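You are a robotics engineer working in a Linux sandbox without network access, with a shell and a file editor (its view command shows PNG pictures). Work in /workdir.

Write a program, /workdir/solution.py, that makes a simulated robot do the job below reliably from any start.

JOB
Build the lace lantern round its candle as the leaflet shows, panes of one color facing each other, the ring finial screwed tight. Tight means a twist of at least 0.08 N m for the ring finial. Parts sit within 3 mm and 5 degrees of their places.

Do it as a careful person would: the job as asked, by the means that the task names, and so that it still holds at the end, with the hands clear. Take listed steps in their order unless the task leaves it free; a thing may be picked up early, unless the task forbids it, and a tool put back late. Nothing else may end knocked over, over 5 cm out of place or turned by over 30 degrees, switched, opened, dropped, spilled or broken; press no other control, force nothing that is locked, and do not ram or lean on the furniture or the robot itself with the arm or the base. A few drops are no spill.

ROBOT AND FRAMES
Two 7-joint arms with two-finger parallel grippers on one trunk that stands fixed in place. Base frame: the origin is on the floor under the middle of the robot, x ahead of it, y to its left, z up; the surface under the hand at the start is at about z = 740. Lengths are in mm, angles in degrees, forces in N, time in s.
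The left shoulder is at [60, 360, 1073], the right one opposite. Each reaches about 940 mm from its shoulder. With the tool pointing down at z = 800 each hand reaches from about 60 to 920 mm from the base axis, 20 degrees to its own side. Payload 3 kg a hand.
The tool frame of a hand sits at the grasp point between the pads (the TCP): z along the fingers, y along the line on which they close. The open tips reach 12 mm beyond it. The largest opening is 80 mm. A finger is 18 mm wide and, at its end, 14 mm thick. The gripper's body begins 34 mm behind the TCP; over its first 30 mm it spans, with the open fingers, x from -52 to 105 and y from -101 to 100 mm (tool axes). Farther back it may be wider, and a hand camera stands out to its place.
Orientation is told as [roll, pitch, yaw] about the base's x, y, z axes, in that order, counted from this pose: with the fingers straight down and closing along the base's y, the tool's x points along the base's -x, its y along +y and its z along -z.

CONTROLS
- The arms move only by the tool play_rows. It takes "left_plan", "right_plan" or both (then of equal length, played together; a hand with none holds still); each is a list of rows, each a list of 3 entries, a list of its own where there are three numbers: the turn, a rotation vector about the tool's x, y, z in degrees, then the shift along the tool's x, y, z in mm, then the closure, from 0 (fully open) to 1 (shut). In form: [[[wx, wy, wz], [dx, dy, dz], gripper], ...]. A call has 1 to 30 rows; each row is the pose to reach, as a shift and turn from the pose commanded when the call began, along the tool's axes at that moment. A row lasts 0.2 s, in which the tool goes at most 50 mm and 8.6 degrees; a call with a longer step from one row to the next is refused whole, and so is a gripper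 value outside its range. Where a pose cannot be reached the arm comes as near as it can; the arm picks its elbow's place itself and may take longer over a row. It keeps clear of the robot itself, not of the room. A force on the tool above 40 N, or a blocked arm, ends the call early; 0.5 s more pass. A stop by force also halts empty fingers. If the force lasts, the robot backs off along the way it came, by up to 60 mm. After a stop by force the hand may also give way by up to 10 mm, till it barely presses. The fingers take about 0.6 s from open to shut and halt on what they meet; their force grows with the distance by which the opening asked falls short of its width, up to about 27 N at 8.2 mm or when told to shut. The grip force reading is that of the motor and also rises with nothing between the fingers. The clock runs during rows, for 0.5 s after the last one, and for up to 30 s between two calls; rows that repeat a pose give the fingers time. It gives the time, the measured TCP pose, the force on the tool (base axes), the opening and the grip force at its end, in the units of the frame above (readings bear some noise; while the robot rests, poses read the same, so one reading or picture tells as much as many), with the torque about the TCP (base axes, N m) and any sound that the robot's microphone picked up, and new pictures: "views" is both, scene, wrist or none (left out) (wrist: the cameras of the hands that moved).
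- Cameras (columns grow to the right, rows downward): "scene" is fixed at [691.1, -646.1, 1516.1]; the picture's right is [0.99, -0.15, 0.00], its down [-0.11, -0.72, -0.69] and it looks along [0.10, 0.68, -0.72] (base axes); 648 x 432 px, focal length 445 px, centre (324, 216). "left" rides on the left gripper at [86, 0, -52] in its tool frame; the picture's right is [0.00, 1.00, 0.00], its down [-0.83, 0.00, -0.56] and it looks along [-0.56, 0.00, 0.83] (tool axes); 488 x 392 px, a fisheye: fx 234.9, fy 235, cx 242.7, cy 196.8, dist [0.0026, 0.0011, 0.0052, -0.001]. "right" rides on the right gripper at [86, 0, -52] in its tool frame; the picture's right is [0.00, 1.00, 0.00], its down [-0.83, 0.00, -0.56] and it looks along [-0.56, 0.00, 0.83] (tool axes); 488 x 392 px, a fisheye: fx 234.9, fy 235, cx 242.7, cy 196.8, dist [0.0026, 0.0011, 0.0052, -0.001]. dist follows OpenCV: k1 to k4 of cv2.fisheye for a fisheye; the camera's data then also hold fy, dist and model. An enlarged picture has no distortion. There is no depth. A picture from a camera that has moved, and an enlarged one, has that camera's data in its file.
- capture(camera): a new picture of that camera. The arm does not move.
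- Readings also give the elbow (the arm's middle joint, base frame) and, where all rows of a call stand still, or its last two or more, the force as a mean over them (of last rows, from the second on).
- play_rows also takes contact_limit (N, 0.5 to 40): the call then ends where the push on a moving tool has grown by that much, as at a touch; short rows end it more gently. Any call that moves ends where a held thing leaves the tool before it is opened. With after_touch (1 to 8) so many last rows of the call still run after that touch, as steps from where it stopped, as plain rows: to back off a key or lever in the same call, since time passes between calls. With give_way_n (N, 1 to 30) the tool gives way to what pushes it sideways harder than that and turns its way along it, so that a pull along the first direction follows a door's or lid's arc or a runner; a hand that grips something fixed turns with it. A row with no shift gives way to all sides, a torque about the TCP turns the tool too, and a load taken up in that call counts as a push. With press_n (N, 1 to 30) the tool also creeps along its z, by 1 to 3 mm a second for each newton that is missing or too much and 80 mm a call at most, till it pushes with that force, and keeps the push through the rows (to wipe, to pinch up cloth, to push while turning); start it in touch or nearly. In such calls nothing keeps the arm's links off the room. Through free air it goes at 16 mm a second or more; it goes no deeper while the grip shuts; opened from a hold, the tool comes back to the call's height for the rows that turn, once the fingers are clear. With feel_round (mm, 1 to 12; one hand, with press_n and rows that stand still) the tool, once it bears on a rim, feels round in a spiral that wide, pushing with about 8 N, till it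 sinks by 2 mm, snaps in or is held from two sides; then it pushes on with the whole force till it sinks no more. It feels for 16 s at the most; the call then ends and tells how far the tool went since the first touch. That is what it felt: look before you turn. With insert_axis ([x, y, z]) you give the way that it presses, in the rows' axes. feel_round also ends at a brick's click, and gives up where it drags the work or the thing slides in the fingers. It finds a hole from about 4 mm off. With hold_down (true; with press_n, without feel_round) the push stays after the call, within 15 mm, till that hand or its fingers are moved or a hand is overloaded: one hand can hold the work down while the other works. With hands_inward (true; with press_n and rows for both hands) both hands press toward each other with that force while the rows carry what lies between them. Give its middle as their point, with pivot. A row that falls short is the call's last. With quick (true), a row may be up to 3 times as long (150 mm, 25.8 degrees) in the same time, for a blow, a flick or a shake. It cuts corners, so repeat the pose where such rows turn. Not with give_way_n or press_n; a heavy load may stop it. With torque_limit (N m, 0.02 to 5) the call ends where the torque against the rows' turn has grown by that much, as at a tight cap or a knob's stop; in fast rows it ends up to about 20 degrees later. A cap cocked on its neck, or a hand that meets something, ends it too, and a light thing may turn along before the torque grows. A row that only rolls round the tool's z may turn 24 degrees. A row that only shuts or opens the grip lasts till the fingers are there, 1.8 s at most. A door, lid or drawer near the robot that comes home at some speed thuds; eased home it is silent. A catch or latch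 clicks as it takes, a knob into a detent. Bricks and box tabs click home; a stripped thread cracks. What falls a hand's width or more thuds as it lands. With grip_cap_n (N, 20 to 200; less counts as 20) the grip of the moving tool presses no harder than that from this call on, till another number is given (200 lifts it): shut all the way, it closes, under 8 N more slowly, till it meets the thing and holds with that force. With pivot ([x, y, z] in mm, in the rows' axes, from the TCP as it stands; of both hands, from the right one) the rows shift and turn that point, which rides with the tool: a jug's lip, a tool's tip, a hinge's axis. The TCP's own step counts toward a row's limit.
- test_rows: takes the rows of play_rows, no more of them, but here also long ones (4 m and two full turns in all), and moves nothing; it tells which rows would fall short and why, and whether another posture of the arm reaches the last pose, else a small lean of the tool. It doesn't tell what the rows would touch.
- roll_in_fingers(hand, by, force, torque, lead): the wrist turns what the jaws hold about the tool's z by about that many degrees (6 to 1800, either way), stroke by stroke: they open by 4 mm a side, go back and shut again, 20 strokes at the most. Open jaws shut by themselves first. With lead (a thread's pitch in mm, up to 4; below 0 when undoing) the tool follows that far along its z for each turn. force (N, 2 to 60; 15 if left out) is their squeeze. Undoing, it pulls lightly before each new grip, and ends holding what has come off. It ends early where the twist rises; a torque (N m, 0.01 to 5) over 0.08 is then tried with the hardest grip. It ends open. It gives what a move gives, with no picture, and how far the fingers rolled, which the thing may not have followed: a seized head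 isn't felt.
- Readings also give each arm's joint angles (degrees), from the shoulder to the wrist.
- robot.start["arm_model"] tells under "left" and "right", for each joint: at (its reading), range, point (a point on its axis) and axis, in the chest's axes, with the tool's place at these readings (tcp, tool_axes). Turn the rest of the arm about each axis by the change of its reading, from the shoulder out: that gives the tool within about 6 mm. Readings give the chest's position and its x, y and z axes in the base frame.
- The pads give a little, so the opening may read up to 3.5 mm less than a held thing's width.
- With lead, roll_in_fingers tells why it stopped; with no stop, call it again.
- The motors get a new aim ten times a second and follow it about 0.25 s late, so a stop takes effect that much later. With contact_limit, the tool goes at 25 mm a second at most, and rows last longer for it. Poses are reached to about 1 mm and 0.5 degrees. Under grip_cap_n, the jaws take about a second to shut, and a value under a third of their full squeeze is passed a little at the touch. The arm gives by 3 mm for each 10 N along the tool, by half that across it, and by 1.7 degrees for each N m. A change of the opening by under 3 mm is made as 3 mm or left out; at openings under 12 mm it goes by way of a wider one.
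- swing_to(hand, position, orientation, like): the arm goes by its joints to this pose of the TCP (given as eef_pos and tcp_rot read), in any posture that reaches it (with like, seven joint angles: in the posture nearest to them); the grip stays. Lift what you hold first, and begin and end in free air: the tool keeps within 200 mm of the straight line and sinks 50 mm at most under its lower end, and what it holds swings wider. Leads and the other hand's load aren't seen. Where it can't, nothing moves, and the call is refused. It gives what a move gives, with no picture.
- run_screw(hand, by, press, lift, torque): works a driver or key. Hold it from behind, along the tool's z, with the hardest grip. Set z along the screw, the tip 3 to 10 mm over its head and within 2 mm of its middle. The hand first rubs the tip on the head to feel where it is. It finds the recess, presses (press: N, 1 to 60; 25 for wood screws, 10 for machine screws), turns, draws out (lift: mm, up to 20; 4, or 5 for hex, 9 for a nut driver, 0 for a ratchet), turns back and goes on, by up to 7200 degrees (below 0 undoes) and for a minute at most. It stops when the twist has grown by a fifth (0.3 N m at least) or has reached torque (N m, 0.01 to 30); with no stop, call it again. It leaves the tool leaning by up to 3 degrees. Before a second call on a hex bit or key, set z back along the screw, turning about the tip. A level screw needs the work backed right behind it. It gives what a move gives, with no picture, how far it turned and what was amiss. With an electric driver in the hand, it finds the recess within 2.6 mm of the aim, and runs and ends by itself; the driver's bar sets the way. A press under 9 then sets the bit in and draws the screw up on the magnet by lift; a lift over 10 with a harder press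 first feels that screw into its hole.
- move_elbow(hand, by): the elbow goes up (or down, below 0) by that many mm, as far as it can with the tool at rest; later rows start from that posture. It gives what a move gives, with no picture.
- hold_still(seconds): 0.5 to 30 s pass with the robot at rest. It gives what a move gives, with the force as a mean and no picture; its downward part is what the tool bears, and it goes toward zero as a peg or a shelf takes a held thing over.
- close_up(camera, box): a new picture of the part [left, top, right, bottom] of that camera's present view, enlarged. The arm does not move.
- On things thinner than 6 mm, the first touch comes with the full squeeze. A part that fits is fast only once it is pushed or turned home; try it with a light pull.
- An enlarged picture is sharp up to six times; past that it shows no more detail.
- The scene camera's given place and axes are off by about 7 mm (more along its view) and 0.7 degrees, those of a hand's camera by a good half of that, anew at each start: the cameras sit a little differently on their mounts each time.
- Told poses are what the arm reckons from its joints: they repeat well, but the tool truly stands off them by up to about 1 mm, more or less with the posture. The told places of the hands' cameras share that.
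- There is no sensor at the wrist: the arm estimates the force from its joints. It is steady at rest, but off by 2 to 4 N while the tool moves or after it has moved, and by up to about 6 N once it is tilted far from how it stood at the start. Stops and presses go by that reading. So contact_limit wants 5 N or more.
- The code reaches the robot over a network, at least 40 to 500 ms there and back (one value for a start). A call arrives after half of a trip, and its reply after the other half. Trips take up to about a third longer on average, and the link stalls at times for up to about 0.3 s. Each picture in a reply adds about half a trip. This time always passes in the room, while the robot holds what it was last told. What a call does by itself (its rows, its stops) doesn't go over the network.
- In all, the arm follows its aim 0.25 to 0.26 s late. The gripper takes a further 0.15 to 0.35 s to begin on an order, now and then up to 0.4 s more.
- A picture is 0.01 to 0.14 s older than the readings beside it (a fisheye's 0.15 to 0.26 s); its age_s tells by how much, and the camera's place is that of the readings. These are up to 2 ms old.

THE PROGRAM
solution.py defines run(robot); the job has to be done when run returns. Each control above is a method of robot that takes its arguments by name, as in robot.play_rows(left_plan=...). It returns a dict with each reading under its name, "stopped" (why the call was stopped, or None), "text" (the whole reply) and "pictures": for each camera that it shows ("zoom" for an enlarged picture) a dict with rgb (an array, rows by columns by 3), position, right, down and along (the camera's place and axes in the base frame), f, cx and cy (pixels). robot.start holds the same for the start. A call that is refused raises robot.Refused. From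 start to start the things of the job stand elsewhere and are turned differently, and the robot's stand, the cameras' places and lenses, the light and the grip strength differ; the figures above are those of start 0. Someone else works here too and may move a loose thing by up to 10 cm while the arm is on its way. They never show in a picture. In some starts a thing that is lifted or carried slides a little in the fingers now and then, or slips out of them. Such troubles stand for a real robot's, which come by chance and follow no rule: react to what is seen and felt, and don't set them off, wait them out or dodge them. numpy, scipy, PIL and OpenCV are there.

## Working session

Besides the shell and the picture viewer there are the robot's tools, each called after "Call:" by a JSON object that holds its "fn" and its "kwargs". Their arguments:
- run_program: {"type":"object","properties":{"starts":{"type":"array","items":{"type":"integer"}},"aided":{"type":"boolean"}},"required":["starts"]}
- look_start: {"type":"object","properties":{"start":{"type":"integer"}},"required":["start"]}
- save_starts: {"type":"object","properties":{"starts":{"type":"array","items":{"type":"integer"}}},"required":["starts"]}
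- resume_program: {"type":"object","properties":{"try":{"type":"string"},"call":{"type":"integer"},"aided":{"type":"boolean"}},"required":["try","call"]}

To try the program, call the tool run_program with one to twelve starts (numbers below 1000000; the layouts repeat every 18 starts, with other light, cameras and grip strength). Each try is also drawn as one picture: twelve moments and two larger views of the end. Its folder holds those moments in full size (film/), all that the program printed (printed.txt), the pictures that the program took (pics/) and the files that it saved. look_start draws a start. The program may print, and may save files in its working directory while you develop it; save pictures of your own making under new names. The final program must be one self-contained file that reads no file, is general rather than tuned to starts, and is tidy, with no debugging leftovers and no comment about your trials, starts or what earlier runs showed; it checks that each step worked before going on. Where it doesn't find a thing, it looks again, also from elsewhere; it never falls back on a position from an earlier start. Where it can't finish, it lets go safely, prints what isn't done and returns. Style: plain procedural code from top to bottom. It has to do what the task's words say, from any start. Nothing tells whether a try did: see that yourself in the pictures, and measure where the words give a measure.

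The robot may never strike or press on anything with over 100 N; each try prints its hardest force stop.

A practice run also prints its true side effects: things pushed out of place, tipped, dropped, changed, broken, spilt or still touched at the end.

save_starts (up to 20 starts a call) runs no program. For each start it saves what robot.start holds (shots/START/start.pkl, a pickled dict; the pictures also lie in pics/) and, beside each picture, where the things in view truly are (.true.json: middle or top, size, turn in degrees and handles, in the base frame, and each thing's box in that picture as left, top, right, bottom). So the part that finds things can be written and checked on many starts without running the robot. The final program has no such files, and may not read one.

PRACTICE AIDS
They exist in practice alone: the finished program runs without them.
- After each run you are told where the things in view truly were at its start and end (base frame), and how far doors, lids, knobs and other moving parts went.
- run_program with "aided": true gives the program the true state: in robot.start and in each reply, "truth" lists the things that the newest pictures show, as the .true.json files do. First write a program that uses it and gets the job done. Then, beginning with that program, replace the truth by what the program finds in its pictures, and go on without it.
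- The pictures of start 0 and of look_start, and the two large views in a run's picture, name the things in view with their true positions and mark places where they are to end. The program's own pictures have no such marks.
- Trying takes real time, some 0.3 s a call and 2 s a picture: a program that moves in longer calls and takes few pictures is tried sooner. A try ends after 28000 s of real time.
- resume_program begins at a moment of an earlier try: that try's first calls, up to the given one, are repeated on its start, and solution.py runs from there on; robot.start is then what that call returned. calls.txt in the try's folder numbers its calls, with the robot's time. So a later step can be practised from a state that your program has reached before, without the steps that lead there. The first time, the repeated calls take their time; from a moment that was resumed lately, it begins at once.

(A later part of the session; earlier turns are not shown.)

View /workdir/pics/m.png

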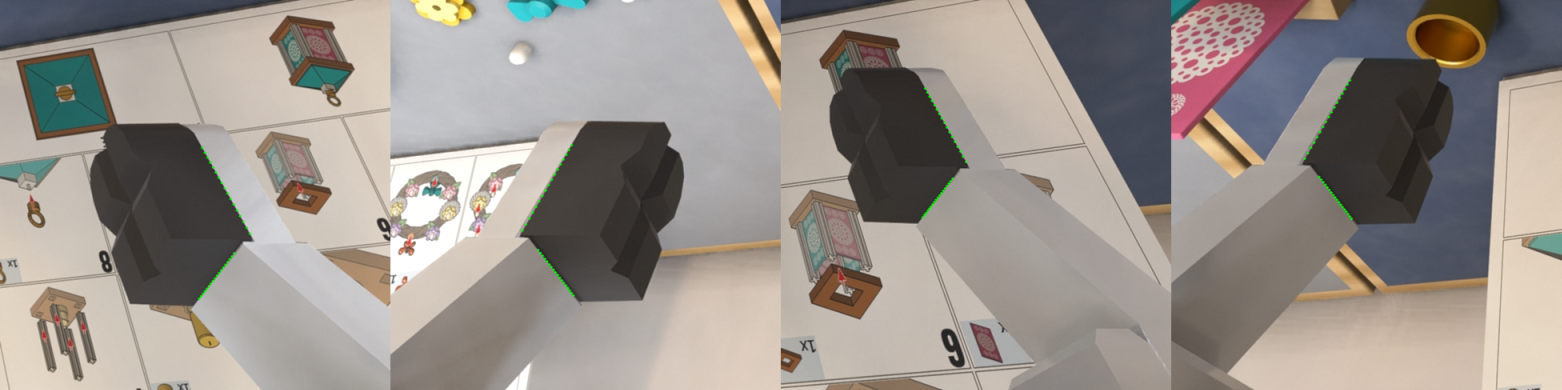

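```bash
cd /workdir; ls; wc -l src/*; cat mk.sh; cat src/a_base.py src/b_models.py
```

```text
__pycache__
dev
dump.py
mk.sh
pics
runs
shots
solution.py
src
src_v0
start0
   67 src/a_base.py
  166 src/b_models.py
  156 src/c_motion.py
  345 src/d_vision.py
  246 src/e_plan.py
  112 src/f_look.py
  375 src/g_steps.py
 1467 total
#!/bin/bash
cd /workdir; cat src/*.py "$@" > solution.py; python3 -m py_compile solution.py && echo built
"""Builds the lace lantern: plinth, socket, candle, posts, panes, crown frame, roof, ring finial.

Lengths are in mm, angles in degrees; a pose is a 4 x 4 matrix in the base frame.
"""
import itertools

import cv2
import numpy as np
from numpy.linalg import inv, norm
from scipy.ndimage import gaussian_filter1d
from scipy.spatial import ConvexHull
from scipy.spatial.transform import Rotation

HANDS = ("left", "right")
OTHER = {"left": "right", "right": "left"}
SIDE = {"left": 1, "right": -1}
UP = np.array([0.0, 0.0, 1.0])


class Trouble(Exception):
    """A step did not work out; the text says what was seen or felt."""


# ---------------------------------------------------------------- poses

def pose_of(shift=(0, 0, 0), turn=(0, 0, 0)):
    pose = np.eye(4)
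    pose[:3, :3] = cv2.Rodrigues(np.radians(np.asarray(turn, float)))[0]
    pose[:3, 3] = shift
    return pose


def move(x=0.0, y=0.0, z=0.0):
    return pose_of((x, y, z))


def spin(x=0.0, y=0.0, z=0.0):
    return pose_of(turn=(x, y, z))


def carry(pose, points):
    return np.asarray(points, float) @ pose[:3, :3].T + pose[:3, 3]


def turn_of(pose):
    return Rotation.from_matrix(pose[:3, :3]).as_rotvec(degrees=True)


def yaw_of(pose):
    return np.degrees(np.arctan2(pose[1, 0], pose[0, 0]))


def lean_of(pose):
    return np.degrees(np.arccos(np.clip(pose[2, 2], -1, 1)))


def gap(a, b):
    """Distance and angle between two poses."""
    return norm(a[:3, 3] - b[:3, 3]), norm(turn_of(inv(a) @ b))


def unit(v):
    return v / np.maximum(norm(v, axis=-1, keepdims=True), 1e-9)


DOWN = spin(y=180)
MOUNT = move(86.3, 0, -52) @ spin(y=-34.23) @ spin(z=90)


# ---------------------------------------------------------------- shapes
# A model holds edge samples (point, tangent, radius of a round outline) and convex solids.

def line(a, b, radius=0.0, step=3.0):
    a, b = np.array(a, float), np.array(b, float)
    count = max(1, int((norm(b - a) - 1) / step))
    along = 0.5 + (np.arange(count) - (count - 1) / 2) * step / norm(b - a)
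    return np.c_[a + along[:, None] * (b - a), np.tile(unit(b - a), (count, 1)), np.full(count, radius)]


def oblong(half_x, half_y, z, x=0.0, y=0.0):
    return np.array([[x + i * half_x, y + j * half_y, z] for i, j in ((1, 1), (-1, 1), (-1, -1), (1, -1))], float)


def disc(radius, z, count=16):
    angle = np.arange(count) * 2 * np.pi / count
    return np.c_[radius * np.cos(angle), radius * np.sin(angle), np.full(count, z)]


def loop(corners, step=3.0):
    return np.vstack([line(a, b, step=step) for a, b in zip(corners, np.roll(corners, -1, 0))])


def rungs(lower, upper, step=3.0):
    return np.vstack([line(a, b, step=step) for a, b in zip(lower, upper)])


def circle(radius, z, count=40, tube=0.0):
    points = disc(radius, z, count)
    return np.c_[points, unit(np.cross(UP, points)), np.full(count, tube)]


def flanks(radius, low, high):
    return np.vstack([line((0, 0, low), (0, 0, high), side * radius, 1.5) for side in (1, -1)])


def block(x, y, z):
    return np.array(list(itertools.product(x, y, z)), float)


def drum(radius, low, high):
    return np.r_[disc(radius, low), disc(radius, high)]


def cage(half_x, half_y, low, high):
    lower, upper = oblong(half_x, half_y, low), oblong(half_x, half_y, high)
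    return np.r_[loop(lower), loop(upper), rungs(lower, upper)]


def placed(pose, edges):
    return np.c_[carry(pose, edges[:, :3]), edges[:, 3:6] @ pose[:3, :3].T, edges[:, 6]]


def model(edges, solids, **more):
    faces = [np.unique(ConvexHull(corners).equations.round(4), axis=0) for corners in solids]
    return dict(more, edges=np.vstack(edges), faces=faces, solids=solids, corners=np.vstack(solids))


def bulk(*solids):
    return model([np.zeros((0, 7))], list(solids))


QUARTERS = [spin(z=90 * k) for k in range(4)]
POCKETS = oblong(42, 42, 20)
SLOTS = (-78, -26, 26, 78)


def plinth_model():
    return model([cage(59, 59, 0, 20), circle(24.5, 20)] + [loop(oblong(9.3, 9.3, 20, x, y)) for x, y, _ in POCKETS],
                 [block((-59, 59), (-59, 59), (0, 20))], period=90, colour="brown",
                 spots=np.r_[oblong(54, 20, 20), oblong(20, 54, 20), disc(34, 20, 8), oblong(54, 54, 20)])


def socket_model():
    return model([circle(24, 30), circle(20.4, 30), circle(24, 0), flanks(24, 0, 30)], [drum(24, 0, 30)],
                 period=0, colour="gold", spots=np.r_[disc(21, 30, 8), disc(10, 30, 4)])


def candle_model():
    return model([circle(18.3, 47.2), circle(18.3, 0.3), flanks(18.35, 0, 47)], [drum(18.3, 0, 47.2)],
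                 period=0, colour="yellow", spots=np.r_[disc(13, 48, 8), disc(8, 20, 4)])


def post_model():
    notch = np.array([[9, -9], [9, -2.7], [5, -2.7], [5, 2.7], [9, 2.7]])
    section = np.vstack([carry(quarter, np.c_[notch, np.zeros(5)]) for quarter in QUARTERS])
    lips = section[abs(section).max(1) > 8]
    return model([loop(section, 1.5), loop(section + 136 * UP, 1.5), rungs(lips, lips + 136 * UP, 6)],
                 [block((-9, 9), (-9, 9), (0, 136))], period=90, colour="white",
                 spots=np.r_[oblong(5.5, 5.5, 136), oblong(2, 2, 136), oblong(5, 5, 110), oblong(5, 5, 80)])


def pane_model(colour):
    return model([cage(2, 36.5, 0, 109)], [block((-2, 2), (-36.5, 36.5), (0, 109))], period=180, colour=colour,
                 spots=np.r_[block([0], np.linspace(-33, 33, 7), [107]), block([0], (-33, 33), (95, 80))])


def frame_model():
    bars = [carry(quarter, block((27, 57), (-57, 57), (0, 18))) for quarter in QUARTERS]
    return model([cage(57, 57, 0, 18), cage(27, 27, 0, 18)], bars, period=90, colour="brown",
                 spots=np.r_[oblong(52, 20, 18), oblong(20, 52, 18), oblong(33, 33, 18), oblong(52, 52, 18)])


def roof_model():
    eave, neck, top, half = 12.5, 36.7, 51.7, 12.0
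    eaves, shoulders = oblong(50, 50, eave), oblong(half, half, neck)
    return model([loop(oblong(50, 50, 9)), loop(eaves), rungs(eaves, shoulders), cage(half, half, neck, top)],
                 [np.r_[oblong(50, 50, 9), eaves, shoulders], block((-half, half), (-half, half), (neck, top)),
                  block((-26.5, 26.5), (-26.5, 26.5), (0, 9)), drum(3, top, 61)],
                 period=90, colour="teal", spots=np.r_[oblong(44, 44, 15), oblong(44, 15, 15), oblong(15, 44, 15)])


def finial_model():
    hub, middle, bend, wire = 11.8, 26.7, 13.1, 2.7
    ring = move(z=middle) @ spin(x=90)
    rims = [placed(ring, circle(bend, 0, 28, side * wire)) for side in (1, -1)]
    arcs = [carry(ring @ spin(z=30 * k) @ move(bend) @ spin(x=90), drum(wire - 0.3, -3.5, 3.5)) for k in range(12)]
    return model(rims + [circle(10, 0, 24), circle(10, hub, 24), flanks(10, 0, hub)], [drum(10, 0, hub)] + arcs,
                 period=180, colour="gold", spots=np.r_[carry(ring, disc(bend, 0, 10)), disc(5, 6, 4)])


def stand_model(length, breadth, height):
    return model([cage(length / 2, breadth / 2, 0, height)],
                 [block((-length / 2, length / 2), (-breadth / 2, breadth / 2), (0, height))])


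def rack_model(stand, part, foot, colour, spots):
    """A stand together with the four parts that it holds."""
    seats = [move(x, 0, foot) for x in SLOTS]
    return model([stand["edges"]] + [placed(seat, part["edges"][::2]) for seat in seats if colour == "white"],
                 stand["solids"] + [carry(seat, part["corners"]) for seat in seats], period=180, colour=colour,
                 spots=np.vstack([carry(seat, spots) for seat in seats]), seats=seats)


def finger_model(opening):
    """The borders between the black pads and the white fingers, and what of the hand hides things."""
    edges, solids = [], [block((-33, 33), (-101, 101), (-105, -33))]
    for side in (1, -1):
        pose = np.diag([1.0, side, 1, 1]) @ move(y=opening / 2)
        edges += [placed(pose, line((8.58, 9.49, 8), (8.75, 9.41, -5), step=0.7)),
                  placed(pose, line((7, 8.11, -5), (-7, 8.0, -5.06), step=0.7))]
        solids += [carry(pose, block((-9, 9), (0, 14), (-5, 12))),
                   carry(pose, np.r_[block((-9, 9), (8, 15), [-5]), block((-10.5, 10.5), (12, 27), (-20, -34))])]
    return model(edges, solids)


MODELS = {"plinth": plinth_model(), "socket": socket_model(), "candle": candle_model(), "post": post_model(),
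          "teal": pane_model("teal"), "pink": pane_model("pink"), "frame": frame_model(), "roof": roof_model(),
          "finial": finial_model(), "poststand": stand_model(200, 52, 22), "panestand": stand_model(196, 94, 20)}
MODELS["tower"] = bulk(block((-59, 59), (-59, 59), (0, 150)), drum(17, 150, 200))
MODELS["postrack"] = rack_model(MODELS["poststand"], MODELS["post"], 6, "white", oblong(4, 4, 136))
MODELS["panerack"] = rack_model(MODELS["panestand"], MODELS["teal"], 5, "pane", block([0], (-32, 32), (80, 98)))


def kind(name):
    return name.split()[0]


def shape(name):
    return MODELS[kind(name)]


def corners(name, pose):
    return carry(pose, shape(name)["corners"])
```

```bash
cd /workdir; cat src/c_motion.py src/d_vision.py
```

```text
# ---------------------------------------------------------------- the arms

LINK = {}                              # the robot and its latest readings
AT = {}                                # where each tool is
OPENING = {}                           # the opening last asked of each gripper
BIAS = {}                              # what a pose reading lacks to agree with the camera's place
WORLD = {}                             # the pose of each thing found
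HELD = {}                              # for a hand that holds a part: its name and its pose in the tool frame
SHORT = "it fell short"


def call(control, **arguments):
    reply = getattr(LINK["robot"], control)(**arguments)
    LINK.update({k: v for k, v in reply.items() if k.startswith(HANDS)})
    return reply


def told(hand):
    pose = np.eye(4)
    pose[:3, :3] = Rotation.from_euler("xyz", LINK[hand + "_tcp_rot"], degrees=True).as_matrix()
    pose[:3, 3] = np.array(LINK[hand + "_eef_pos"]) + BIAS[hand]
    return pose @ DOWN


def note(hand, tool):
    AT[hand] = tool
    if hand in HELD:
        WORLD[HELD[hand][0]] = tool @ HELD[hand][1]


def width(hand):
    return LINK[hand + "_gripper_width"]


def shoulder(hand):
    return np.array([60.0, 360.0 * SIDE[hand], 1073.0])


def bearing(hand, point):
    return np.degrees(np.arctan2(point[1] - shoulder(hand)[1], point[0] - shoulder(hand)[0]))


def split(hand, tool):
    """A tool pose as place, lean (a level rotation vector) and yaw within the wrist's range."""
    axis = np.cross(-UP, tool[:3, 2])
    lean = unit(axis) * np.degrees(np.arctan2(norm(axis), -tool[2, 2]))
    middle = bearing(hand, tool[:3, 3]) - 45 * SIDE[hand]
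    yaw = (yaw_of(pose_of(turn=-lean) @ tool @ DOWN) - middle + 180) % 360 - 180 + middle
    return np.r_[tool[:3, 3], lean, yaw]


def join(parts):
    return pose_of(parts[:3], parts[3:6]) @ spin(z=parts[6]) @ DOWN


def way(hand, start, goal, speed=220.0):
    """Poses, one a row, that lead smoothly from start to goal."""
    a, b = split(hand, start), split(hand, goal)
    rows = max(norm((b - a)[:3]) / (speed * 0.2), (norm((b - a)[3:6]) + abs(b[6] - a[6])) / 8.0)
    if rows < 0.02:
        return [goal]
    ramp = int(min(3, np.ceil(2 * rows)))
    pace = np.convolve(np.ones(int(np.ceil(rows))), np.ones(ramp))
    return [join(a + (b - a) * s) for s in np.cumsum(pace) / pace.sum()]


def play(paths, **options):
    """Plays a list of poses for each hand named; gives the reason for an early end, or None."""
    count = max(len(path) for path in paths.values())
    paths = {hand: path + path[-1:] * (count - len(path)) for hand, path in paths.items()}
    done = 0
    while done < count:
        end = min(count, done + 30)
        while any(gap(AT[hand], pose)[1] > 170 for hand in paths for pose in paths[hand][done:end]):
            end -= 1
        plans = {}
        for hand, path in paths.items():
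            steps = [inv(AT[hand]) @ pose for pose in path[done:end]]
            plans[hand + "_plan"] = [[turn_of(s).tolist(), s[:3, 3].tolist(), 1 - OPENING[hand] / 80] for s in steps]
        stopped = call("play_rows", **plans, **options)["stopped"]
        for hand, path in paths.items():
            distance, angle = gap(told(hand), path[end - 1])
            if not stopped and (distance > 3 or angle > 2):
                stopped = SHORT
            note(hand, told(hand) if stopped else path[end - 1])
        if stopped:
            return stopped
        done = end
    return None


def go(hand, *goals, speed=220.0):
    """Moves through free air by way of the given poses."""
    path = []
    for goal in goals:
        path += way(hand, path[-1] if path else AT[hand], goal, speed)
    stopped = play({hand: path})
    if stopped == SHORT and gap(AT[hand], goals[-1])[0] < 15:
        stopped = play({hand: way(hand, AT[hand], goals[-1], 60)})
    if stopped:
        raise Trouble("the %s hand was stopped on its way: %s" % (hand, stopped))


def feel(hand, goal, speed=20.0, limit=8.0):
    """Moves slowly toward a pose and stops at a touch; gives the distance that was left."""
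    play({hand: way(hand, AT[hand], goal, speed)}, contact_limit=limit)
    return gap(told(hand), goal)[0]


def jaws(hand, opening):
    OPENING[hand] = float(np.clip(opening, 0, 80))
    play({hand: [AT[hand]]})
    return width(hand)


# ---------------------------------------------------------------- pictures

LENS = {}                              # each hand camera's fisheye data
EYE = {}                               # each hand camera's true pose on its tool


def camera_pose(picture):
    u, _, vt = np.linalg.svd(np.c_[picture["right"], picture["down"], picture["along"]])
    pose = move(*picture["position"])
    pose[:3, :3] = u @ vt
    return pose


def photo(hand, points, margin=4.0):
    """An enlarged picture from a hand's camera that takes in the given points."""
    lens = LENS[hand]
    seen = carry(inv(AT[hand] @ EYE[hand]), points).reshape(-1, 3)
    angle = np.minimum(np.arctan2(norm(seen[:, :2], axis=1), seen[:, 2]), 0.85)
    pixels = unit(seen[:, :2]) * angle[:, None] * lens["f"] + [lens["cx"], lens["cy"]]
    size = np.array(lens["rgb"].shape[1::-1], float)
    middle = (pixels.min(0) + pixels.max(0)) / 2
    half = np.maximum(np.ptp(pixels, axis=0) / 2 + margin, 32)
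    box = np.r_[np.clip(middle - half, 0, size - 40), np.clip(middle + half, 40, size)]
    picture = call("close_up", camera=hand, box=box.tolist())["pictures"]["zoom"]
    note(hand, camera_pose(picture) @ inv(MOUNT))
    return {"image": picture["rgb"].astype(np.float32), "f": picture["f"], "hand": hand, "tool": AT[hand],
            "centre": np.array([picture["cx"], picture["cy"]]) - 0.5, "width": width(hand)}


def wake(robot):
    for record in (LINK, WORLD, HELD, SEATED, TINT, MAT):
        record.clear()
    LINK.update(robot.start, robot=robot)
    for hand in HANDS:
        LENS[hand] = robot.start["pictures"][hand]
        AT[hand] = camera_pose(LENS[hand]) @ inv(MOUNT)
        BIAS[hand] = AT[hand][:3, 3] - robot.start[hand + "_eef_pos"]
        EYE[hand] = MOUNT
        OPENING[hand] = 80.0


# ---------------------------------------------------------------- seeing edges

TINT = {}                              # the mat's colour in each hand's camera
MAT = {}                               # the outline of the mat
TABLE = 740.0


def eye_of(view):
    return view["tool"] @ EYE[view["hand"]]


def project(view, points):
    seen = carry(inv(eye_of(view)), points)
    return view["f"] * seen[..., :2] / np.maximum(seen[..., 2:], 1.0) + view["centre"]


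def rays(view, pixels):
    return np.c_[(pixels - view["centre"]) / view["f"], np.ones(len(pixels))] @ eye_of(view)[:3, :3].T


def within(view, pixels, border=4):
    return ((pixels > border) & (pixels < np.array(view["image"].shape[1::-1]) - 1 - border)).all(-1)


def hidden(points, eye, solid, pose, grown):
    """Which points the solids of a model, grown by so much, hide from the eye."""
    points, eye = carry(inv(pose), points), carry(inv(pose), eye)
    result = np.zeros(len(points), bool)
    for faces in solid["faces"]:
        near = points @ faces[:, :3].T + faces[:, 3] - grown
        slope = (eye - points) @ faces[:, :3].T + 1e-9
        enter = np.where(slope < 0, -near / slope, 0).max(1).clip(0)
        result |= enter < np.where(slope > 0, -near / slope, 1).min(1).clip(None, 1)
    return result


def things(*but):
    return [(shape(name), pose) for name, pose in WORLD.items() if name not in but]


def screens(view, others):
    """What may stand between the camera and a thing: the hand and these others."""
    if "fingers" not in view:
        view["fingers"] = finger_model(view["width"])
    return [(view["fingers"], view["tool"])] + others


def outline(view, solid, pose, others):
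    """The edge samples of a model that the view shows: points, pixels and normals in the picture."""
    edges, eye = placed(pose, solid["edges"]), eye_of(view)[:3, 3]
    points, tangents, radius = edges[:, :3], edges[:, 3:6], edges[:, 6:]
    toward = eye - points
    across = toward - tangents * (toward * tangents).sum(1, keepdims=True)
    sine = np.clip(radius / norm(across, axis=1, keepdims=True), -0.9, 0.9)
    points = points + radius * (sine * unit(across) + np.sqrt(1 - sine ** 2) * np.cross(tangents, unit(across)))
    keep = within(view, project(view, points)) & (norm(across, axis=1) > 0.2 * norm(toward, axis=1))
    keep &= (points - eye) @ eye_of(view)[:3, 2] > 20
    for other, place, grown in [(solid, pose, -0.25)] + [(other, place, 1.0) for other, place in others]:
        keep[keep] = ~hidden(points[keep], eye, other, place, grown)
    pixels = project(view, points[keep])
    along = unit(project(view, points[keep] + 0.1 * tangents[keep]) - pixels)
    return points[keep], pixels, np.c_[along[:, 1], -along[:, 0]]


def nearest_edges(view, pixels, normals, reach):
    """For each pixel the clearest edge within reach along its normal, and whether there is one."""
    steps = np.arange(-np.ceil(reach.max()) - 3, np.ceil(reach.max()) + 3.1, 0.5)
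    along, profile = np.c_[-normals[:, 1], normals[:, 0]], 0
    for k in (-2, -1, 0, 1, 2):
        at = (pixels[:, None] + steps[:, None] * normals[:, None] + k * along[:, None]).astype(np.float32)
        profile = profile + cv2.remap(view["image"], at, None, cv2.INTER_CUBIC, borderMode=cv2.BORDER_REPLICATE) / 5
    slope = 2 * norm(gaussian_filter1d(profile, 1.4, axis=1, order=1), axis=2)
    peak = (slope >= np.roll(slope, 1, 1)) & (slope > np.roll(slope, -1, 1)) & (abs(steps) <= reach[:, None])
    worth = peak * (slope > 2.5) * slope / (slope + 15) * np.exp(-(steps / reach[:, None]) ** 2)
    best, row = worth.argmax(1).clip(1, len(steps) - 2), np.arange(len(pixels))
    before, at, after = slope[row, best - 1], slope[row, best], slope[row, best + 1]
    offset = steps[best] + 0.25 * np.clip((before - after) / np.minimum(before - 2 * at + after, -1e-6), -2, 2)
    return pixels + offset[:, None] * normals, worth[row, best] > 0


def sightings(view, solid, pose, others, reach):
    """A row for each edge sample in view: point, normal and offset of the plane it is seen in, noise, found."""
    points, pixels, normals = outline(view, solid, pose, others)
    if not len(points):
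        return np.zeros((0, 9))
    eye = eye_of(view)[:3, 3]
    pixel = (points - eye) @ eye_of(view)[:3, 2] / view["f"]
    seen, found = nearest_edges(view, pixels, normals, np.clip(reach / pixel, 1.5 + reach / 2, 25))
    planes = unit(np.cross(rays(view, seen), rays(view, seen + np.c_[-normals[:, 1], normals[:, 0]])))
    return np.c_[points, planes, planes @ eye, np.hypot(0.25 * pixel, 0.15), found]


def fit(views, solid, pose, spread, others=None, pivot=None, start=None, reaches=(2.5, 1.6, 1.0, 0.6, 0.6)):
    """Draws a model onto the edges in the views; gives its pose and the share of its edges that were found.

    It may shift along and turn about the axes of pivot by about spread. The others may hide it.
    """
    pivot = move(*pose[:3, 3]) if pivot is None else pivot
    prior, pose, share = pose, pose if start is None else start, 0.0
    for reach in reaches:
        rows = np.vstack([sightings(v, solid, pose, [] if others is None else screens(v, others), reach)
                          for v in views])
        count, rows = len(rows), rows[rows[:, 8] > 0]
        if len(rows) < 12:
            return pose, 0.0
        own, planes, noise = carry(inv(pose), rows[:, :3]), rows[:, 3:6], rows[:, 7]
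        for _ in range(4):
            points = carry(pose, own)
            error = (points * planes).sum(1) - rows[:, 6]
            weight = min(1, 20 / len(rows)) / noise ** 2 / (1 + (error / (noise + reach / 5)) ** 2) ** 2
            levers = np.cross(points - pivot[:3, 3], planes) * np.pi / 180
            slopes = np.c_[planes @ pivot[:3, :3], levers @ pivot[:3, :3]]
            moved = inv(pivot) @ pose @ inv(prior) @ pivot
            stiffness = 1 / np.square(spread)
            step = np.linalg.solve(slopes.T * weight @ slopes + np.diag(stiffness),
                                   -slopes.T @ (weight * error) - stiffness * np.r_[moved[:3, 3], turn_of(moved)])
            pose = pivot @ pose_of(step[:3], step[3:]) @ inv(pivot) @ pose
        share = (abs(error) < 2.5 * noise).sum() / count
    return pose, share


def best_fit(views, solid, pose, spread, others, pivot, moves):
    """Fits a model from where it is thought to be, and from where one of these moves matches it best."""
    start = moves[sum(match(view, solid, pose, screens(view, others), moves, 1.5) for view in views).argmax()]
    near, far = [fit(views, solid, first @ pose, spread, others, first @ pivot) for first in (np.eye(4), start)]
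    return far if far[1] > near[1] + 0.03 else near


def edge_maps(view, shrink):
    """How clearly an edge runs through each pixel of the shrunk picture, for eight directions."""
    if ("edges", shrink) not in view:
        image = cv2.resize(view["image"], None, fx=1 / shrink, fy=1 / shrink, interpolation=cv2.INTER_AREA)
        dx, dy = cv2.Sobel(image, -1, 1, 0) / 8, cv2.Sobel(image, -1, 0, 1) / 8
        slopes = np.array([norm(dx * np.cos(a) + dy * np.sin(a), axis=2) for a in np.arange(8) * np.pi / 8], "f4")
        clear = np.maximum(slopes - 1.5 * np.roll(slopes, 4, 0) - 1, 0)
        view["edges", shrink] = np.array([cv2.GaussianBlur(c / (c + 8), (0, 0), 0.6) for c in clear])
    return view["edges", shrink]


def match(view, solid, pose, others, moves, grain):
    """How well the model's edges meet the picture's after each of these small moves; grain is their spacing."""
    points, _, normals = outline(view, solid, pose, others)
    if len(points) < 12:
        return np.zeros(len(moves))
    skip = len(points) // 150 + 1
    points, normals = points[::skip], normals[::skip]
    pixel = np.median((points - eye_of(view)[:3, 3]) @ eye_of(view)[:3, 2]) / view["f"]
    shrink = int(np.clip(round(0.6 * grain / pixel), 1, 10))
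    maps = edge_maps(view, shrink)
    direction = np.round(np.arctan2(normals[:, 1], normals[:, 0]) * 8 / np.pi).astype(int) % 8
    moved = points @ moves[:, :3, :3].transpose(0, 2, 1) + moves[:, None, :3, 3]
    at = ((project(view, moved) + 0.5) / shrink).astype(int).clip(0, np.array(maps.shape[:0:-1]) - 1)
    return maps[direction, at[..., 1], at[..., 0]].mean(1)


def nudges(pivot, *ranges):
    """All combinations of three shifts along and three turns about the axes of pivot, as moves."""
    grid = np.array(list(itertools.product(*ranges)), float)
    moves = np.tile(np.eye(4), (len(grid), 1, 1))
    moves[:, :3, :3], moves[:, :3, 3] = Rotation.from_rotvec(grid[:, 3:], degrees=True).as_matrix(), grid[:, :3]
    return pivot @ moves @ inv(pivot)


def span(half, step):
    return np.arange(-(half // step), half // step + 1) * step


def calibrate(hand, tilt=None):
    """Finds how the camera truly sits on the hand from where it sees the open fingers.

    With tilt, a level rotation vector, the camera is turned by just that and only its place is sought.
    """
    views = [photo(hand, carry(AT[hand], block((-9, 9), (side * 40, side * 58), (-8, 12))), 18) for side in (1, -1)]
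    tool, fingers, eye = AT[hand], dict(finger_model(80), faces=[]), eye_of(views[0])
    pivot, prior, spread = move(*eye[:3, 3]), tool, (4, 4, 4, 0.4, 0.4, 0.4)
    if tilt is not None:
        prior, spread = pivot @ pose_of(turn=-tilt) @ inv(pivot) @ tool, (4, 4, 4, 0.01, 0.01, 0.4)
    moves = nudges(eye, span(10, 1), span(10, 1), span(10, 2), [0], [0], [0])
    worth = sum(match(view, fingers, prior, [], moves, 1.0) for view in views)
    tries = [fit(views, fingers, prior, spread, pivot=pivot, start=moves[k] @ prior, reaches=(1.2, 0.8, 0.5, 0.4))
             for k in np.argsort(-worth)[:4]]
    seen, share = max(tries, key=lambda result: result[1])
    if share > 0.6:
        EYE[hand] = inv(seen) @ eye
    return share > 0.6


# ---------------------------------------------------------------- finding things

def chroma(view):
    logs = np.log(cv2.GaussianBlur(view["image"], (0, 0), 0.8) + 3)
    return np.dstack([logs[..., 0] - logs[..., 1], logs[..., 2] - logs[..., 1]])


def learn_tint(view):
    values = chroma(view).reshape(-1, 2)
    bluish = (values[:, 1] - values[:, 0] > 0.12) & (values[:, 0] > -0.4)
    TINT[view["hand"]] = np.median(values[bluish if bluish.any() else ~bluish], axis=0)


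def colours(view):
    """A mask for each colour, judged against that of the mat."""
    if "colours" not in view:
        red, blue = np.moveaxis(chroma(view) - TINT[view["hand"]], 2, 0)
        view["colours"] = {"mat": (abs(red) < 0.15) & (blue - red > -0.14) & (blue < 0.2),
                           "white": (abs(red - 0.08) < 0.16) & (abs(blue + 0.22) < 0.15),
                           "brown": (red > 0.3) & (red < 0.7) & (blue < -0.35) & (blue > -0.95),
                           "yellow": (red > 0.02) & (red < 0.38) & (blue < -0.55) & (blue > -1.3),
                           "gold": (red > -0.03) & (blue < -0.5),
                           "teal": (red < -0.25) & (blue > -0.4), "pink": (red > 0.27) & (blue > -0.18)}
        view["colours"]["pane"] = view["colours"]["teal"] | view["colours"]["pink"]
    return view["colours"]


def shows(view, mask, points):
    pixels = project(view, points)
    inside = within(view, pixels, 0)
    at = np.where(inside[..., None], pixels + 0.5, 0).astype(int)
    return mask[at[..., 1], at[..., 0]] & inside


def cover(view, bodies):
    """The pixels that these models cover."""
    mask = np.zeros(view["image"].shape[:2], np.uint8)
    for solid, pose in bodies:
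        for points in solid["solids"]:
            if (carry(inv(eye_of(view)) @ pose, points)[:, 2] > 5).all():
                cv2.fillConvexPoly(mask, cv2.convexHull(project(view, carry(pose, points)).round().astype("i4")), 1)
    return mask > 0


def likeness(view, name, pose):
    """How far the colours inside and round a thing's outline agree with it being there, from 0 to 1."""
    solid, masks = shape(name), colours(view)
    inside = cover(view, [(solid, pose)])
    scale = view["f"] / norm(pose[:3, 3] - eye_of(view)[:3, 3])
    distance = cv2.distanceTransform((~inside).astype(np.uint8), cv2.DIST_L2, 3)
    halo = (distance > 1 + 1.5 * scale) & (distance < 2 + 5 * scale) & ~cover(view, screens(view, things(name)))
    whole = within(view, project(view, corners(name, pose)), 0).mean()
    tinted = shows(view, masks[solid["colour"]], carry(pose, solid["spots"])).mean()
    bare = masks["mat"][inside].sum() / (inside.sum() + 1)
    spill = masks[solid["colour"]][halo].sum() / (halo.sum() + inside.sum() / 20 + 1)
    return whole * np.sqrt(tinted) * (1 - bare) * (1 - spill)


def resting(name, tilt=0.0, roll=0.0, height=0.0):
    """A thing's pose when it rests tilted so, with its middle over the origin."""
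    pose = spin(y=tilt) @ spin(z=roll)
    points = corners(name, pose)
    return move(*-(points.min(0) + points.max(0))[:2] / 2, height - points[:, 2].min()) @ pose


def usual_rest(name):
    """How a thing is laid out, and after how many degrees that looks the same again."""
    if kind(name) == "finial":
        return [(resting(name, 103, 90), 360)]
    return [(resting(name), shape(name)["period"])]


def search(view, name, rest, period, cells, count=4):
    """The likeliest poses of a thing that rests so on one of these cells of the table."""
    solid, found = shape(name), []
    spots = carry(rest, solid["spots"])
    mask = colours(view)[solid["colour"]] & ~cover(view, screens(view, things(name)))
    breadth = np.ptp(corners(name, rest)[:, :2], axis=0).max()
    for yaw in np.arange(0, period or 1, np.clip(480 / breadth, 3, 10)):
        turned = carry(spin(z=yaw), spots)
        likely = cells[shows(view, mask, cells[:, None] + turned[[0, len(spots) // 2, -1]]).sum(1) > 1]
        share = shows(view, mask, likely[:, None] + turned).mean(1)
        likely, share = likely[share > 0.6], share[share > 0.6]
        tiles = (likely[:, 0] // 60) * 1000 + likely[:, 1] // 60
        for tile in np.unique(tiles):
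            places = likely[tiles == tile]
            moves = np.tile(np.eye(4), (len(places), 1, 1))
            moves[:, :3, 3] = places - places.mean(0)
            pose = move(*places.mean(0)) @ spin(z=yaw) @ rest
            worth = match(view, solid, pose, screens(view, []), moves, 3.0) * (0.5 + share[tiles == tile])
            found.append((worth.max(), moves[worth.argmax()] @ pose))
    best = []
    for _, pose in sorted(found, key=lambda item: -item[0]):
        if len(best) < count and all(gap(pose, other)[0] > 10 for other in best):
            best.append(pose)
    return best


def grid(low, high, step):
    x, y = np.meshgrid(np.arange(low[0], high[0], step), np.arange(low[1], high[1], step), indexing="ij")
    return np.c_[x.ravel(), y.ravel(), np.full(x.size, TABLE)]


def largest_patch(cells, seen):
    """The cells of the largest patch that is marked on a grid."""
    marks = seen.reshape(len(np.unique(cells[:, 0])), -1).astype(np.uint8)
    labels = cv2.connectedComponents(cv2.morphologyEx(marks, cv2.MORPH_OPEN, np.ones((3, 3))))[1].ravel()
    return cells[(labels > 0) & (labels == np.bincount(labels, labels > 0).argmax())]


def find_mat(views):
    """Notes the outline of the mat that the work lies on."""
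    cells = grid((400, -800), (1200, 800), 4)
    patch = largest_patch(cells, np.any([shows(view, colours(view)["mat"], cells) for view in views], axis=0))
    if len(patch) < 1000:
        raise Trouble("the mat is not in view")
    MAT["sides"] = ConvexHull(patch[:, :2]).equations


def on_mat(points):
    """How far inside the mat's outline the points lie."""
    return -(points[..., :2] @ MAT["sides"][:, :2].T + MAT["sides"][:, 2]).max(-1)


def find_leaflet(views):
    """Notes the leaflet, which leans away from the robot, as something to keep clear of."""
    cells = grid((780, -800), (1100, 800), 4)
    white = np.any([shows(v, colours(v)["white"] & ~cover(v, screens(v, things())), cells) for v in views], axis=0)
    bare = np.any([shows(view, colours(view)["mat"], cells) for view in views], axis=0)
    paper = cv2.morphologyEx((white & ~bare).reshape(80, -1).astype(np.uint8), cv2.MORPH_CLOSE, np.ones((5, 5)))
    paper = cells[cv2.morphologyEx(paper, cv2.MORPH_OPEN, np.ones((6, 6))).ravel() > 0]
    paper = paper[on_mat(paper) > 25]
    if len(paper) > 50:
        foot = paper[ConvexHull(paper[:, :2]).vertices]
        MODELS["leaflet"], WORLD["leaflet"] = bulk(np.r_[foot, foot + [100, 0, 270], foot + [200, 0, 0]]), np.eye(4)


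def refine(views, name, pose, radius):
    """Looks for a resting thing within radius of a pose; gives its pose and how sure that is, from 0 to 1."""
    middle = move(*corners(name, pose).mean(0))
    turns = span(min(radius, 8), 2) if shape(name)["period"] else [0]
    moves = nudges(middle, span(radius, 1.5), span(radius, 1.5), [0], [0], [0], turns)
    tilts = {"post": (0.7, 0.7), "teal": (0.3, 3), "pink": (0.3, 3)}.get(kind(name), (0.05, 0.05))
    pivot, tilts = (pose, tilts) if lean_of(pose) < 20 else (middle, (2, 2))
    pose, share = best_fit(views, shape(name), pose, (3, 3, 0.5, *tilts, 4), things(name), pivot, moves)
    return pose, share * max(likeness(view, name, pose) for view in views)


def candidates(views, name, rests, cells):
    """Where a thing may be in wide views, the likeliest first: pose and the hand that saw it."""
    found = []
    for view, (rest, period) in itertools.product(views, rests):
        for pose in search(view, name, rest, period, cells):
            pose, share = fit([view], shape(name), pose, (4, 4, 0.3, 0.2, 0.2, 5), things(name))
            found.append((share * likeness(view, name, pose), pose, view["hand"]))
    return [(pose, hand) for worth, pose, hand in sorted(found, key=lambda item: -item[0]) if worth > 0.05]
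```

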